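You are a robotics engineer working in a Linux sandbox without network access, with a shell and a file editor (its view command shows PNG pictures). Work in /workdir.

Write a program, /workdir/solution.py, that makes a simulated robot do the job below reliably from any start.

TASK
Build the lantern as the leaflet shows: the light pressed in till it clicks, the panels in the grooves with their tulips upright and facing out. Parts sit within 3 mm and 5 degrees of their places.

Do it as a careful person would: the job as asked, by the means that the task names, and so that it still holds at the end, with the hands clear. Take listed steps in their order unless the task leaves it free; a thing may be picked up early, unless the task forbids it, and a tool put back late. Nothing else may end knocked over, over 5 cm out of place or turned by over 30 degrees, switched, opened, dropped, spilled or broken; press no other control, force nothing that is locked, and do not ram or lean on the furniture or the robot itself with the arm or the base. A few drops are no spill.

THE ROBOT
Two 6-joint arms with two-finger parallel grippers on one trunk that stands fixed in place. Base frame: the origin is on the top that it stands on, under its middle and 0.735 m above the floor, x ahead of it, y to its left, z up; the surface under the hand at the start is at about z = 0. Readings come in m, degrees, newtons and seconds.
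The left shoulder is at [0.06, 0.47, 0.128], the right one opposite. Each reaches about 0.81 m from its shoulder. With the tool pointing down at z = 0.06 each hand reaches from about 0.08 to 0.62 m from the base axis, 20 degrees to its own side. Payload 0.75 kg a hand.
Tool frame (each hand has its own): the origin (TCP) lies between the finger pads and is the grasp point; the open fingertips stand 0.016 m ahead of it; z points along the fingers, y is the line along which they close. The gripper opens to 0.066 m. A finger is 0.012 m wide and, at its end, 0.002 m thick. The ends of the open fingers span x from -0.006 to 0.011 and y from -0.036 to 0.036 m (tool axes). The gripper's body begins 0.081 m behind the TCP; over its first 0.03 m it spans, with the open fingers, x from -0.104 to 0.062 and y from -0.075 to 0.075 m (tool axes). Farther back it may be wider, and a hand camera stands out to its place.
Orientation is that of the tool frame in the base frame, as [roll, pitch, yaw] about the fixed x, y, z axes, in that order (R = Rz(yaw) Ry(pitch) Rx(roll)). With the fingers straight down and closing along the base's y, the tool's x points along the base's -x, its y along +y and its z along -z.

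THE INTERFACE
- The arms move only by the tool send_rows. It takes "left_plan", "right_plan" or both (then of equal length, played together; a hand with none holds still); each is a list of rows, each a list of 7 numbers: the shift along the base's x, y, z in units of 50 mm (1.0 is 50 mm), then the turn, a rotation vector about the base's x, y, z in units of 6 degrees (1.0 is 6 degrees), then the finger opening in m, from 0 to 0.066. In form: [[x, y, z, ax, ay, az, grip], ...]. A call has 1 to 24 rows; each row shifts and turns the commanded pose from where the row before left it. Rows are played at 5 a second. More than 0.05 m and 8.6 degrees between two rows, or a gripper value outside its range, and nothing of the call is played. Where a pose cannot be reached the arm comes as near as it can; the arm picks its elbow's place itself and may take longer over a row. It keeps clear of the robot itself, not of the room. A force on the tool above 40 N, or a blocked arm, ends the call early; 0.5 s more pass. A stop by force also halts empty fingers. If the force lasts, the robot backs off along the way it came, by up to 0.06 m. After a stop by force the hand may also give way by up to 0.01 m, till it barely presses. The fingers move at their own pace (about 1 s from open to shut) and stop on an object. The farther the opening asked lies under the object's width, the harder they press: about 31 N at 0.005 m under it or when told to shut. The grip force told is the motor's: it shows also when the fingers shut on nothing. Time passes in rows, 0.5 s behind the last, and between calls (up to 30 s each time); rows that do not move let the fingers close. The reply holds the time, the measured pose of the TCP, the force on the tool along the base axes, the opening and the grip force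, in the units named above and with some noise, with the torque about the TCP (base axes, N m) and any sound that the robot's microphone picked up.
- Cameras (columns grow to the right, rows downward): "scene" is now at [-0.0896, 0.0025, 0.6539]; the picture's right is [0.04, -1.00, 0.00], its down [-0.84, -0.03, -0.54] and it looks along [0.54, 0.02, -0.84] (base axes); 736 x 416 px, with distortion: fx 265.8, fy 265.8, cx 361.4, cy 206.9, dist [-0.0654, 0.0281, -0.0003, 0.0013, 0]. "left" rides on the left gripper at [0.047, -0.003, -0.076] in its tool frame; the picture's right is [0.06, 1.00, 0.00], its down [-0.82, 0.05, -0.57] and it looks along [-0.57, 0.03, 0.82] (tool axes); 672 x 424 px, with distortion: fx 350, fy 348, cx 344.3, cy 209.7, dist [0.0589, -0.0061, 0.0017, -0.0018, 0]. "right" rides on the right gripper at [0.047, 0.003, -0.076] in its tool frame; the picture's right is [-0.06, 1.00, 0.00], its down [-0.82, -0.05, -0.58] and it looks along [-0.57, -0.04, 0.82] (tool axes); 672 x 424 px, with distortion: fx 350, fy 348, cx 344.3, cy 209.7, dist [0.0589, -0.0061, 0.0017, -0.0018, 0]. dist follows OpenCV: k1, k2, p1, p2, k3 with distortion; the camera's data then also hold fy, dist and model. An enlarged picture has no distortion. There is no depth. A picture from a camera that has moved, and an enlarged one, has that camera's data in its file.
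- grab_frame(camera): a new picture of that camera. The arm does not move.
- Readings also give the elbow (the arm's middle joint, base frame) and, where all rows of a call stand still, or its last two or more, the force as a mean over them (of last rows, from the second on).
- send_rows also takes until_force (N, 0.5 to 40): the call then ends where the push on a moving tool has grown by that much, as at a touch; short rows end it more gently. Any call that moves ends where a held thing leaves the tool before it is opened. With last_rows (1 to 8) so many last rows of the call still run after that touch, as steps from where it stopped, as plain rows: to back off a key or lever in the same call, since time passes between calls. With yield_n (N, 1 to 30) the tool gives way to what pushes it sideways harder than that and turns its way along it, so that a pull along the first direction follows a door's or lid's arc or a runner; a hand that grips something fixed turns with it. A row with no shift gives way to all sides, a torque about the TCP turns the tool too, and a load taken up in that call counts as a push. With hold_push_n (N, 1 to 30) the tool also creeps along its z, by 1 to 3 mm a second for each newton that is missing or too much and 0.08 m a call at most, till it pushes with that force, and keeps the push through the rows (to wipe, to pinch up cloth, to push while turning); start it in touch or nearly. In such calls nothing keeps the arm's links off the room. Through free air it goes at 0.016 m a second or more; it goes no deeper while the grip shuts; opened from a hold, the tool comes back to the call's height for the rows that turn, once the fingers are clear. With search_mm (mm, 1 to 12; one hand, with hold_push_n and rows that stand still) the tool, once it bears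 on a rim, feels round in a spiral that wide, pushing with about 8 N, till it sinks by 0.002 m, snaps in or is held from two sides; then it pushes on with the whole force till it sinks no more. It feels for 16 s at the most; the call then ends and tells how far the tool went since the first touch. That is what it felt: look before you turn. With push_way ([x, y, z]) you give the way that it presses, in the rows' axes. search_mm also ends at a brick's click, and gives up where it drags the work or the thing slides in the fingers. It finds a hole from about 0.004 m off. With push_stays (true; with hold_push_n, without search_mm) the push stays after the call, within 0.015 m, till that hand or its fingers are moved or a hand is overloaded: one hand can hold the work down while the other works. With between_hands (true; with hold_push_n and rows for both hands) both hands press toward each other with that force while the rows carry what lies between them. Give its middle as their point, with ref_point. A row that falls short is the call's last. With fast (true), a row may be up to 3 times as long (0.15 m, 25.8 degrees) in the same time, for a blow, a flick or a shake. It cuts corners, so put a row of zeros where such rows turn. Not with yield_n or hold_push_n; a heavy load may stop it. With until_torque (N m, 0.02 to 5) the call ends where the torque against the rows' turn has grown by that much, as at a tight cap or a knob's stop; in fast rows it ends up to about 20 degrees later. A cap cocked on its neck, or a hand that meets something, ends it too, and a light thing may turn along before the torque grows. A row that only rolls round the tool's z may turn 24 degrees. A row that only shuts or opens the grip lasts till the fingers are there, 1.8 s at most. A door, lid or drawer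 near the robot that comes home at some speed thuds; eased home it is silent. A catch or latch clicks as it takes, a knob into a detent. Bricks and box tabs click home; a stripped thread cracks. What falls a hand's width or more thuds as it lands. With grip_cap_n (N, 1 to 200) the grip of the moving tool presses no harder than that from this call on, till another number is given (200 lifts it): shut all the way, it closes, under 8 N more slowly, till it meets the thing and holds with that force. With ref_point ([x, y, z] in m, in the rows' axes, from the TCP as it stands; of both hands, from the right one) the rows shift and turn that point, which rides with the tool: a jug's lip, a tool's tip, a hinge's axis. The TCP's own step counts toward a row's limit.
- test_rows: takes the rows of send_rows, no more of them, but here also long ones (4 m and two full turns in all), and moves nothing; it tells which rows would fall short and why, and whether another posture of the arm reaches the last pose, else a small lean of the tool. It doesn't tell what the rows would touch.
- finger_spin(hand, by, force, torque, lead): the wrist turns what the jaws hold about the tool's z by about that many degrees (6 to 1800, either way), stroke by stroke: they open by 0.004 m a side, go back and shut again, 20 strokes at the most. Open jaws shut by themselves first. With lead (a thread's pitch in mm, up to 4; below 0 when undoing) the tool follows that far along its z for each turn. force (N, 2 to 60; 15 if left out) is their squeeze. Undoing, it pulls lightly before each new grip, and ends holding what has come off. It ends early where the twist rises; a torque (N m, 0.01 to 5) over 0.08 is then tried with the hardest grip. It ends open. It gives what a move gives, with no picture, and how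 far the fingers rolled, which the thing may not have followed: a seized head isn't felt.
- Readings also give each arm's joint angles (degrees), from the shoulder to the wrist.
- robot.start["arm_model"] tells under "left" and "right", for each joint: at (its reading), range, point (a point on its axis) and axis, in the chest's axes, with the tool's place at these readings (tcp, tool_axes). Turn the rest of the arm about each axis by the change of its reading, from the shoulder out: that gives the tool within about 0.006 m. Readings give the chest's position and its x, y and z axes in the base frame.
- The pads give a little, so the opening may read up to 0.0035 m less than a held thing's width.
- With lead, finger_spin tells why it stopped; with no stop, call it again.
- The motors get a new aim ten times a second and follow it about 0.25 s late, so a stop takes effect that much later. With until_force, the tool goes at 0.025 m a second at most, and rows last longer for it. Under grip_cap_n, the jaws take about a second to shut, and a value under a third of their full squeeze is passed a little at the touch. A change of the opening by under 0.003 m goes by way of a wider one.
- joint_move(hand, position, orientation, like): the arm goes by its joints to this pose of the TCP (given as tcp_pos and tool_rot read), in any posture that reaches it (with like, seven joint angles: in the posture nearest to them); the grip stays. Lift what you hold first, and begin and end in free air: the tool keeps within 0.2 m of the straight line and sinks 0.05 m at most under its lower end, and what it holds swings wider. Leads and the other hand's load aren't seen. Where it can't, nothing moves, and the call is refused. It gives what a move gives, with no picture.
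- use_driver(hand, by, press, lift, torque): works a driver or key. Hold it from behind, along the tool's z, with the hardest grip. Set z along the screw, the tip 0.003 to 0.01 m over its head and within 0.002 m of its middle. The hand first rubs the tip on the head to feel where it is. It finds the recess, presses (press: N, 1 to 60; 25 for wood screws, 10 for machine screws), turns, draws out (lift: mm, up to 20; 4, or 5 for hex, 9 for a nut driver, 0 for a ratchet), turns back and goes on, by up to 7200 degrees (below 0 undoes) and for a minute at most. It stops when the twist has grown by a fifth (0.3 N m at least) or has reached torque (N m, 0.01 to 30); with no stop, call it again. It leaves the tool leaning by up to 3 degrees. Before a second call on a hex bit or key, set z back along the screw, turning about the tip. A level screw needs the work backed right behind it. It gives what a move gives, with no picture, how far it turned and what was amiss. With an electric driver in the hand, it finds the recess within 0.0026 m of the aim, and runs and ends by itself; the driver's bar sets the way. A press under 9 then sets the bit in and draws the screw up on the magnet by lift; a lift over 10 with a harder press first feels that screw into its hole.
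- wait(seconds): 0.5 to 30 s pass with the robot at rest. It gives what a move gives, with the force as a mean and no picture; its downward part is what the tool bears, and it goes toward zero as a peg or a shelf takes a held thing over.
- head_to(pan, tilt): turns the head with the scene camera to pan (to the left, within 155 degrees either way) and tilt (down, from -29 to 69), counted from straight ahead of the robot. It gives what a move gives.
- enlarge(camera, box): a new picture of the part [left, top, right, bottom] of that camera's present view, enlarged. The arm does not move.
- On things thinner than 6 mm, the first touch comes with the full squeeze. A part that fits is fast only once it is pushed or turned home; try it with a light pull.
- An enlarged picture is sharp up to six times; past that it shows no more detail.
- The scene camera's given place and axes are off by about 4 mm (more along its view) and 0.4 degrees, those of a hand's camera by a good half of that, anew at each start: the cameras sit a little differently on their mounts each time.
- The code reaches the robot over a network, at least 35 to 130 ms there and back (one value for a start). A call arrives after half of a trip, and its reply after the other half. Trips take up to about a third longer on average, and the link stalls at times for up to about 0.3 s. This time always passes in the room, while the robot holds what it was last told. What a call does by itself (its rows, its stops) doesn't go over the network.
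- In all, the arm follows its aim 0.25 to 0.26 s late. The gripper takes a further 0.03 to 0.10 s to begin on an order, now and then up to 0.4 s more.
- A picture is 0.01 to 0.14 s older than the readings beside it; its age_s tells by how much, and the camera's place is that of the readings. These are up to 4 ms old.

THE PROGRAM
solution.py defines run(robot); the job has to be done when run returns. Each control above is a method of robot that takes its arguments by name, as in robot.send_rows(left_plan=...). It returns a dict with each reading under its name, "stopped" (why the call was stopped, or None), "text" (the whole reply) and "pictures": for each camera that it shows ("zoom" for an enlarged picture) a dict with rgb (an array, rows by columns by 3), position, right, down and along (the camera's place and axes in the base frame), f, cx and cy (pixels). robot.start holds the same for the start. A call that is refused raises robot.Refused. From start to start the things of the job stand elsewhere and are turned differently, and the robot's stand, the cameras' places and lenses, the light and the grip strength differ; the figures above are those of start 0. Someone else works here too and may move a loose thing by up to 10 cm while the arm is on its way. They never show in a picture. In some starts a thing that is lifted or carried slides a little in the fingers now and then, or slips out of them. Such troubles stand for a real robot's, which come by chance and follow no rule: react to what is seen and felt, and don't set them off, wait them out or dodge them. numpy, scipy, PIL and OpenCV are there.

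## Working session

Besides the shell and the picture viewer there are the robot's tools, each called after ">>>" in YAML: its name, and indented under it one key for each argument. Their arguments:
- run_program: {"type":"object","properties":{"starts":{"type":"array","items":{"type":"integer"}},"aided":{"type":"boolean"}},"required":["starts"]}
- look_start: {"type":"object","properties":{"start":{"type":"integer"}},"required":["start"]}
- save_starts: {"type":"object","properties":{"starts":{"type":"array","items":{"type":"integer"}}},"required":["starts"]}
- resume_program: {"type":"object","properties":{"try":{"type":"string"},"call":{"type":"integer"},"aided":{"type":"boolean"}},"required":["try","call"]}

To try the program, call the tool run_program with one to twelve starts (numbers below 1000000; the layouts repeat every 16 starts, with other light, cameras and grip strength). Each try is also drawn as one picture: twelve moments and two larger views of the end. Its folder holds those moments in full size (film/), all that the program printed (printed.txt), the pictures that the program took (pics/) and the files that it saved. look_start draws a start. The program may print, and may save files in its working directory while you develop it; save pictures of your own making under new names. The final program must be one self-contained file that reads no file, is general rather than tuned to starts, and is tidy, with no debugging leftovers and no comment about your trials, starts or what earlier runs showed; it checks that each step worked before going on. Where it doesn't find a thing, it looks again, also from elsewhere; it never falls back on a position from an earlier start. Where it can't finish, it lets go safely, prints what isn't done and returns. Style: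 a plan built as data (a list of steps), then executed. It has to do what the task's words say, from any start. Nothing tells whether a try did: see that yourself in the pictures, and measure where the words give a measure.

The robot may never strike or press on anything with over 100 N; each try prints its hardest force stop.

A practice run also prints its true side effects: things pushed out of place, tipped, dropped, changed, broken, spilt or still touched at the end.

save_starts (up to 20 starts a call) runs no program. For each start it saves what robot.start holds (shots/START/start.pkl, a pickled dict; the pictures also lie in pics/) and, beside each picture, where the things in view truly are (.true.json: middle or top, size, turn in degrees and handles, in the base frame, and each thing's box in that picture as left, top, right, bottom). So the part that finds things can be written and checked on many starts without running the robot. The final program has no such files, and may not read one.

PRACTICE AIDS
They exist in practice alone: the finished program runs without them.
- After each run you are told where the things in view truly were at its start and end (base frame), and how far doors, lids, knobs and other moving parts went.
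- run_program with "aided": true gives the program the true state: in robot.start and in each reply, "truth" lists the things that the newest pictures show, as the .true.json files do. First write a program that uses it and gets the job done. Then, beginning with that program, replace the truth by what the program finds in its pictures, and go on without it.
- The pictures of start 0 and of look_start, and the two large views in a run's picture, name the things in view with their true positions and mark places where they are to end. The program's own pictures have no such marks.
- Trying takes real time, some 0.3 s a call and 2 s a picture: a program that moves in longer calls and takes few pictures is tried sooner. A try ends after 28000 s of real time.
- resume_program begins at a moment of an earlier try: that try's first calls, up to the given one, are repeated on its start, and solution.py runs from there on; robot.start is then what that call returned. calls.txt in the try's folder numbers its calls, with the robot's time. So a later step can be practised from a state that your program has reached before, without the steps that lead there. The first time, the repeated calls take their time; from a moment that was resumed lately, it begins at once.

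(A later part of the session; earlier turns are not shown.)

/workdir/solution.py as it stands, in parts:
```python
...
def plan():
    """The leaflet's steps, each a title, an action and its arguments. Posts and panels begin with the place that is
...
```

View /workdir/pics/m.png

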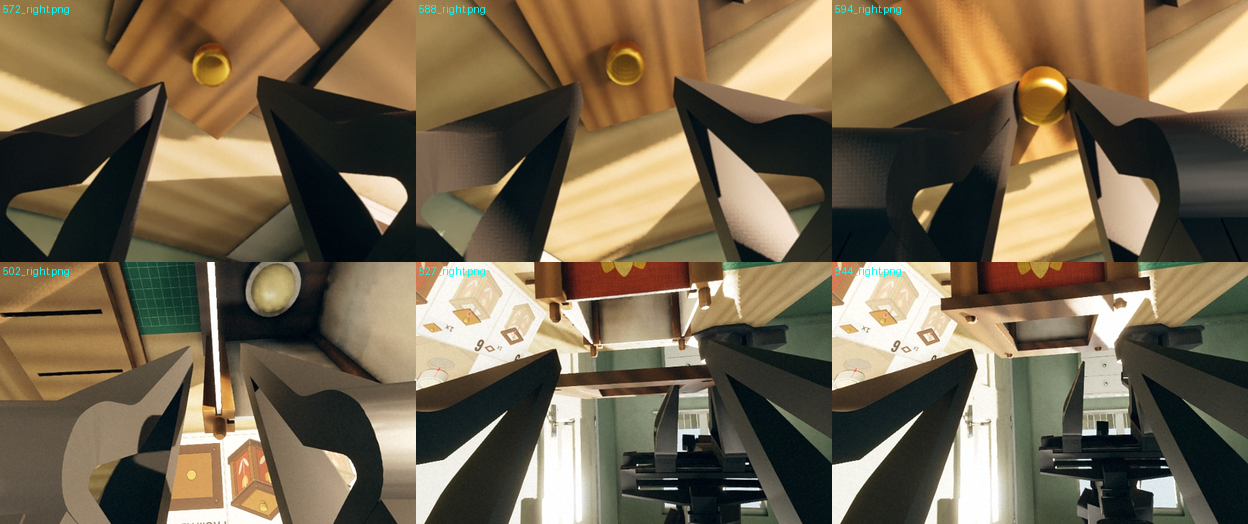

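```bash
cd /workdir && grep -n -E '^\s*#|  # |"""' solution.py | sed -n '60,175p' | cut -c1-150; grep -n -E "print\(|import |pickle|\.save|imwrite|truth|sleep" solution.py; python3 -c "
import importlib.util as u
s=u.spec_from_file_location('s','solution.py');m=u.module_from_spec(s);s.loader.exec_module(m);print([p[0] for p in m.plan()])"; cmp solution.py runs/040_start200/solution.py && echo same
```

```text
725:    """A step did not work."""
729:    """Learns from camera fixes how far the tool truly lies from its reading, as a smooth function of the joints."""
736:        """What one standard deviation of each joint offset, sag and mounting error does to the tool."""
752:        """Takes in a fix, in place of earlier ones from the same posture."""
779:    """Learns how far each joint's aim has to lead it (degrees), for the weight on it and for its friction."""
807:    """One arm: its readings, where its tool truly is, and how it is moved."""
809:    STRIDE = np.array([2.5, 3.0, 3.0, 5.0, 5.0, 7.0])  # of the joints in one row
810:    ELBOW = np.array(list(itertools.product((-15, 80), (-58, 58), (320,)))) * MM  # its corners on the upper arm
820:        self.load = self.hold = None  # the part in the fingers, and its pose in the tool's axes
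821:        self.standpoint = None  # the posture of the last fix, and the hand as it was seen there
824:        """Takes in a reply; the joint angles are sharpened with the finer readings of the tool and the elbow."""
849:        """The joint readings at which the tool truly is at the target, or None."""
858:        """The postures along the straight way from a posture to the target, or None where the arm can't follow."""
870:        """Postures above and behind this one, through which a way may lead."""
881:        """The hand and the links, as things that hide or are in the way."""
895:        """Leads the aim through the postures, one to a row."""
910:        """Whether the robot, which keeps clear of itself, lets a tightly folded arm come down to this posture with
911:        the fingers as they are."""
922:        """Shifts the tool by its joints, after which its aim is known exactly."""
933:        """Leads the joints through the postures; in free air it then takes the strain off them."""
951:        """Follows the postures through free air, slowing down at the end."""
959:        """The change of the free joints that best takes a point (tool axes) to the target, and what is left over,
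960:        joint scatter included; leeway says how much each of the six misses (mm, degrees) matters."""
970:        """Corrects the pose till it is within leeway, leaving the big joints, which stick, alone where it can;
971:        returns how far the point is still off."""
982:        """The change of the shoulder alone that raises the tool by about this height."""
986:        """Aims with the wrist, then lowers the point through the target with the shoulder alone."""
999:    """The row of send_rows for a step (mm, degrees)."""
1003:# ---------------------------------------------------------------- the robot in its room
1005:    """How far each point lies outside the body."""
1012:    """Which of the points lie within the margin of the box round the others."""
1017:    """Both arms, the cameras, and the things as far as they are known."""
1023:        self.head = None  # the scene camera, once it has been aimed
1050:    # pictures
1058:        """The part of a camera's picture that shows the points, or None if that is most of it."""
1078:        """A view from the arm's camera; the carrier is its hand, shared by views from one standpoint."""
1084:    # moving without touching
1086:        """For each posture, the least distance from the arm and its load (a shape and its hold) to all else."""
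1116:        """Postures that lead the arm to the goal posture, or None. The way is nowhere much tighter than at its ends,
1117:        widens from them as soon as it can, and is taken in shorter steps where it is tight."""
1124:            """What the straight way between two postures costs beyond its length, and its postures."""
1149:        """Takes the arm to the posture and the grip, with the fingers no wider on the way than they have to be."""
1158:        """Takes the arm to the first of the postures to which it has a free way; tells whether there is one."""
1169:        """This posture of a loaded arm, or one a little above it that leaves more room for the load to slide."""
1181:    """The corners of a box about a point."""
1191:# ---------------------------------------------------------------- knowing where things are
1193:    """A telling colour of a thing: a measure of tones, the least that it has, and where on the thing (mm)."""
1199:        """Whether the body has this colour, as far as the view shows it."""
1207:    """One way in which a thing lies about: the height (mm) of its origin, or of its middle if it has toppled, its
1209:    radius (mm) of the patch."""
1221:    """The corners and the middles of the sides of squares at this height."""
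1225:SEEN = 0.55  # the score from which a fitted shape counts as seen
1227:LOOKALIKES = {"post": (0, 90, 180, 270), "panel": (0, 180)}  # the turns that only a part's faces tell apart
1250:    """Finds the things in the pictures, and keeps their poses and the arms' calibration up to date."""
1254:        self.views = self.match = None  # of the last observation
1256:        self.gazes = itertools.cycle([(0, 55), (-8, 50), (8, 60)])  # of the head, for each try at the survey
1257:        self.fitted = {}  # for each part in the lantern, its place in the plinth's axes
1267:        """Finds how each hand camera sits on its gripper, from the fingertips in its picture."""
1278:        """Whether much of the body would lie within other things, or in the very place of its like."""
1285:        """The bodies of this name that the views may show, the likeliest first."""
1306:        """Takes the table's right and far edges for walls."""
1319:        """A view from the arm's camera, placed by the landmarks in it (but for those that are left out)."""
1339:        """Adds to the arm's calibration what the pictures of a fit, apart from the prior, tell about its hand."""
1348:        """Clear postures from which the arm's camera sees the point; headings count from the arm's own bearing."""
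1361:        """Sets the scene camera right by the things that lie flat on the table, and from then on trusts it."""
1374:        """The doubt that comes of the body having moved by about this size (mm, degrees), in the ways that it can."""
1386:        """Puts the body where the views show it, looking ever farther from where it should be till it matches;
1387:        a held part may also have slid down. Returns the guess that led there."""
1407:        """The error of a hand that sees few landmarks passes to the body that it looks at. Shifts both to where the
1408:        scene camera shows the body, if all then matches better."""
1422:        """Fits the targets to new pictures from the scene camera and the given arms; returns each one's score."""
1458:        """Takes the arm to where its camera sees the point; tells whether there is such a place."""
1462:        """Finds what stands on the table, and learns how the arms' readings err."""
1503:        """Follows a base that may have been shifted a little, with all that stands on it; False if it is gone."""
1514:        """The things that stand on the base."""
1521:        """Finds a base that has been moved far, and takes along what stood on it."""
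1545:        """Checks that the bases and these parts are still where they were, and finds again those that are not."""
1558:        """Takes the nearer hand that can do so to where it best sees the points; returns its arm, or None."""
1569:        """Looks at a loose thing from close by, and forgets it if it is not there; tells whether it is."""
1577:        """Seeks one more loose thing in the views; takes in, and yields, each find that enlarged views bear out."""
1587:        """Looks for a loose thing with the scene camera, then with the hands; tells whether it is found. A post or
1588:        panel, which any straight edges resemble, is sought only where the scene has changed."""
1601:        """Yields these views, then views from the hands of the likeliest places not yet seen, each with its arms."""
1617:        """Makes each post or panel in a board's rack a thing of its own."""
1633:    """For each view that faces these points of a body (mm; rows of points), the tones of the rows that it shows."""
1644:    """For each quarter turn of the post, how well its grooves then lie where the pictures show dark lines."""
1656:    """For each half turn of the panel, how well its front then lies where the pictures show its red face."""
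1666:    """Adds up what the views tell of which way round a post or panel is, and turns its pose accordingly."""
1673:    """A test of whether a spot lies, give or take some slack, within the radius of the point."""
1678:    """The same view with its camera held in place."""
1684:# ---------------------------------------------------------------- choosing grips
1686:    """How a kind of part is handled (mm): its grips, each a cost and a tool pose in the part's axes; its width in
1688:    leeway with which that end has to be aimed (mm, degrees)."""
1695:        """Whether shut fingers that stand this far apart have such a part between them."""
1700:    """The tool pose that has the point (mm) between the pads, depth (mm) nearer the tips than the TCP."""
1727:OVER = 0.022  # how far a part is held over the mouth of its seat
1728:BACK = 0.04  # how far the open hand comes in, and leaves, along its fingers
1729:POKE = 0.008  # the opening with which the fingertips push and press
1734:    """A place for a part: the poses, in the axes of a base, that all make it, and how deep the part sinks into it."""
1741:    """One way to take a part from its origin to a seat: the arm, its grip, and the postures at both ends."""
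1760:    """The cost of having only this much room."""
1765:    """The cheapest move under the limit, or None; the costs of each are worked out only as far as need be."""
1779:    """Finds grips with which an arm can take a part and put it down without touching anything else."""
1783:        self.tried = []  # the moves that have been begun
1787:        """The posture for a tool pose and its strain, if the arm can also hold that pose raised by `rise`."""
1796:        """The clearance of a hand that comes in open to the posture, and of the shut hand above it."""
1807:        """How far the part has to rise to be free of all that it stands in."""
1814:        """Works out a move, yielding what each finding adds to its cost; the quick ones come first."""
1832:        """The cheapest move of any of the parts from where it is to the seat, or None."""
1842:        """Works out a move of the fingertips on top of a part, as costs() does one with a grip."""
1853:        """The cheapest move in which the fingertips bear on the light's top and take it along by the shift."""
1861:        """The shifts by which the light can slide to more open ground, the best first."""
1876:# ---------------------------------------------------------------- handling the parts
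1878:    """A place in the lantern (mm, degrees): a position that is then turned about the middle to its side, how deep
1879:    the part sinks into it, and the turns of the part that all fit."""
1887:    """Takes the parts and fits them."""
6:import contextlib
7:import copy
8:import functools
9:import heapq
10:import itertools
12:import cv2
13:import numpy as np
14:from scipy.sparse.csgraph import dijkstra
15:from scipy.spatial.transform import Rotation
2253:            print(f"{title}: {trouble}")
2263:        print("Not done:", "; ".join(step[0] for step in steps))
2265:        print("The lantern is built.")
['find the parts', 'lay the light in its recess', 'press the light in', 'stand the far right post', 'stand the near right post', 'stand the far left post', 'stand the near left post', 'slide in the left panel', 'slide in the far panel', 'slide in the near panel', 'slide in the right panel', 'set the frame on the pegs', 'put the lid on', 'check the lantern']
same
```

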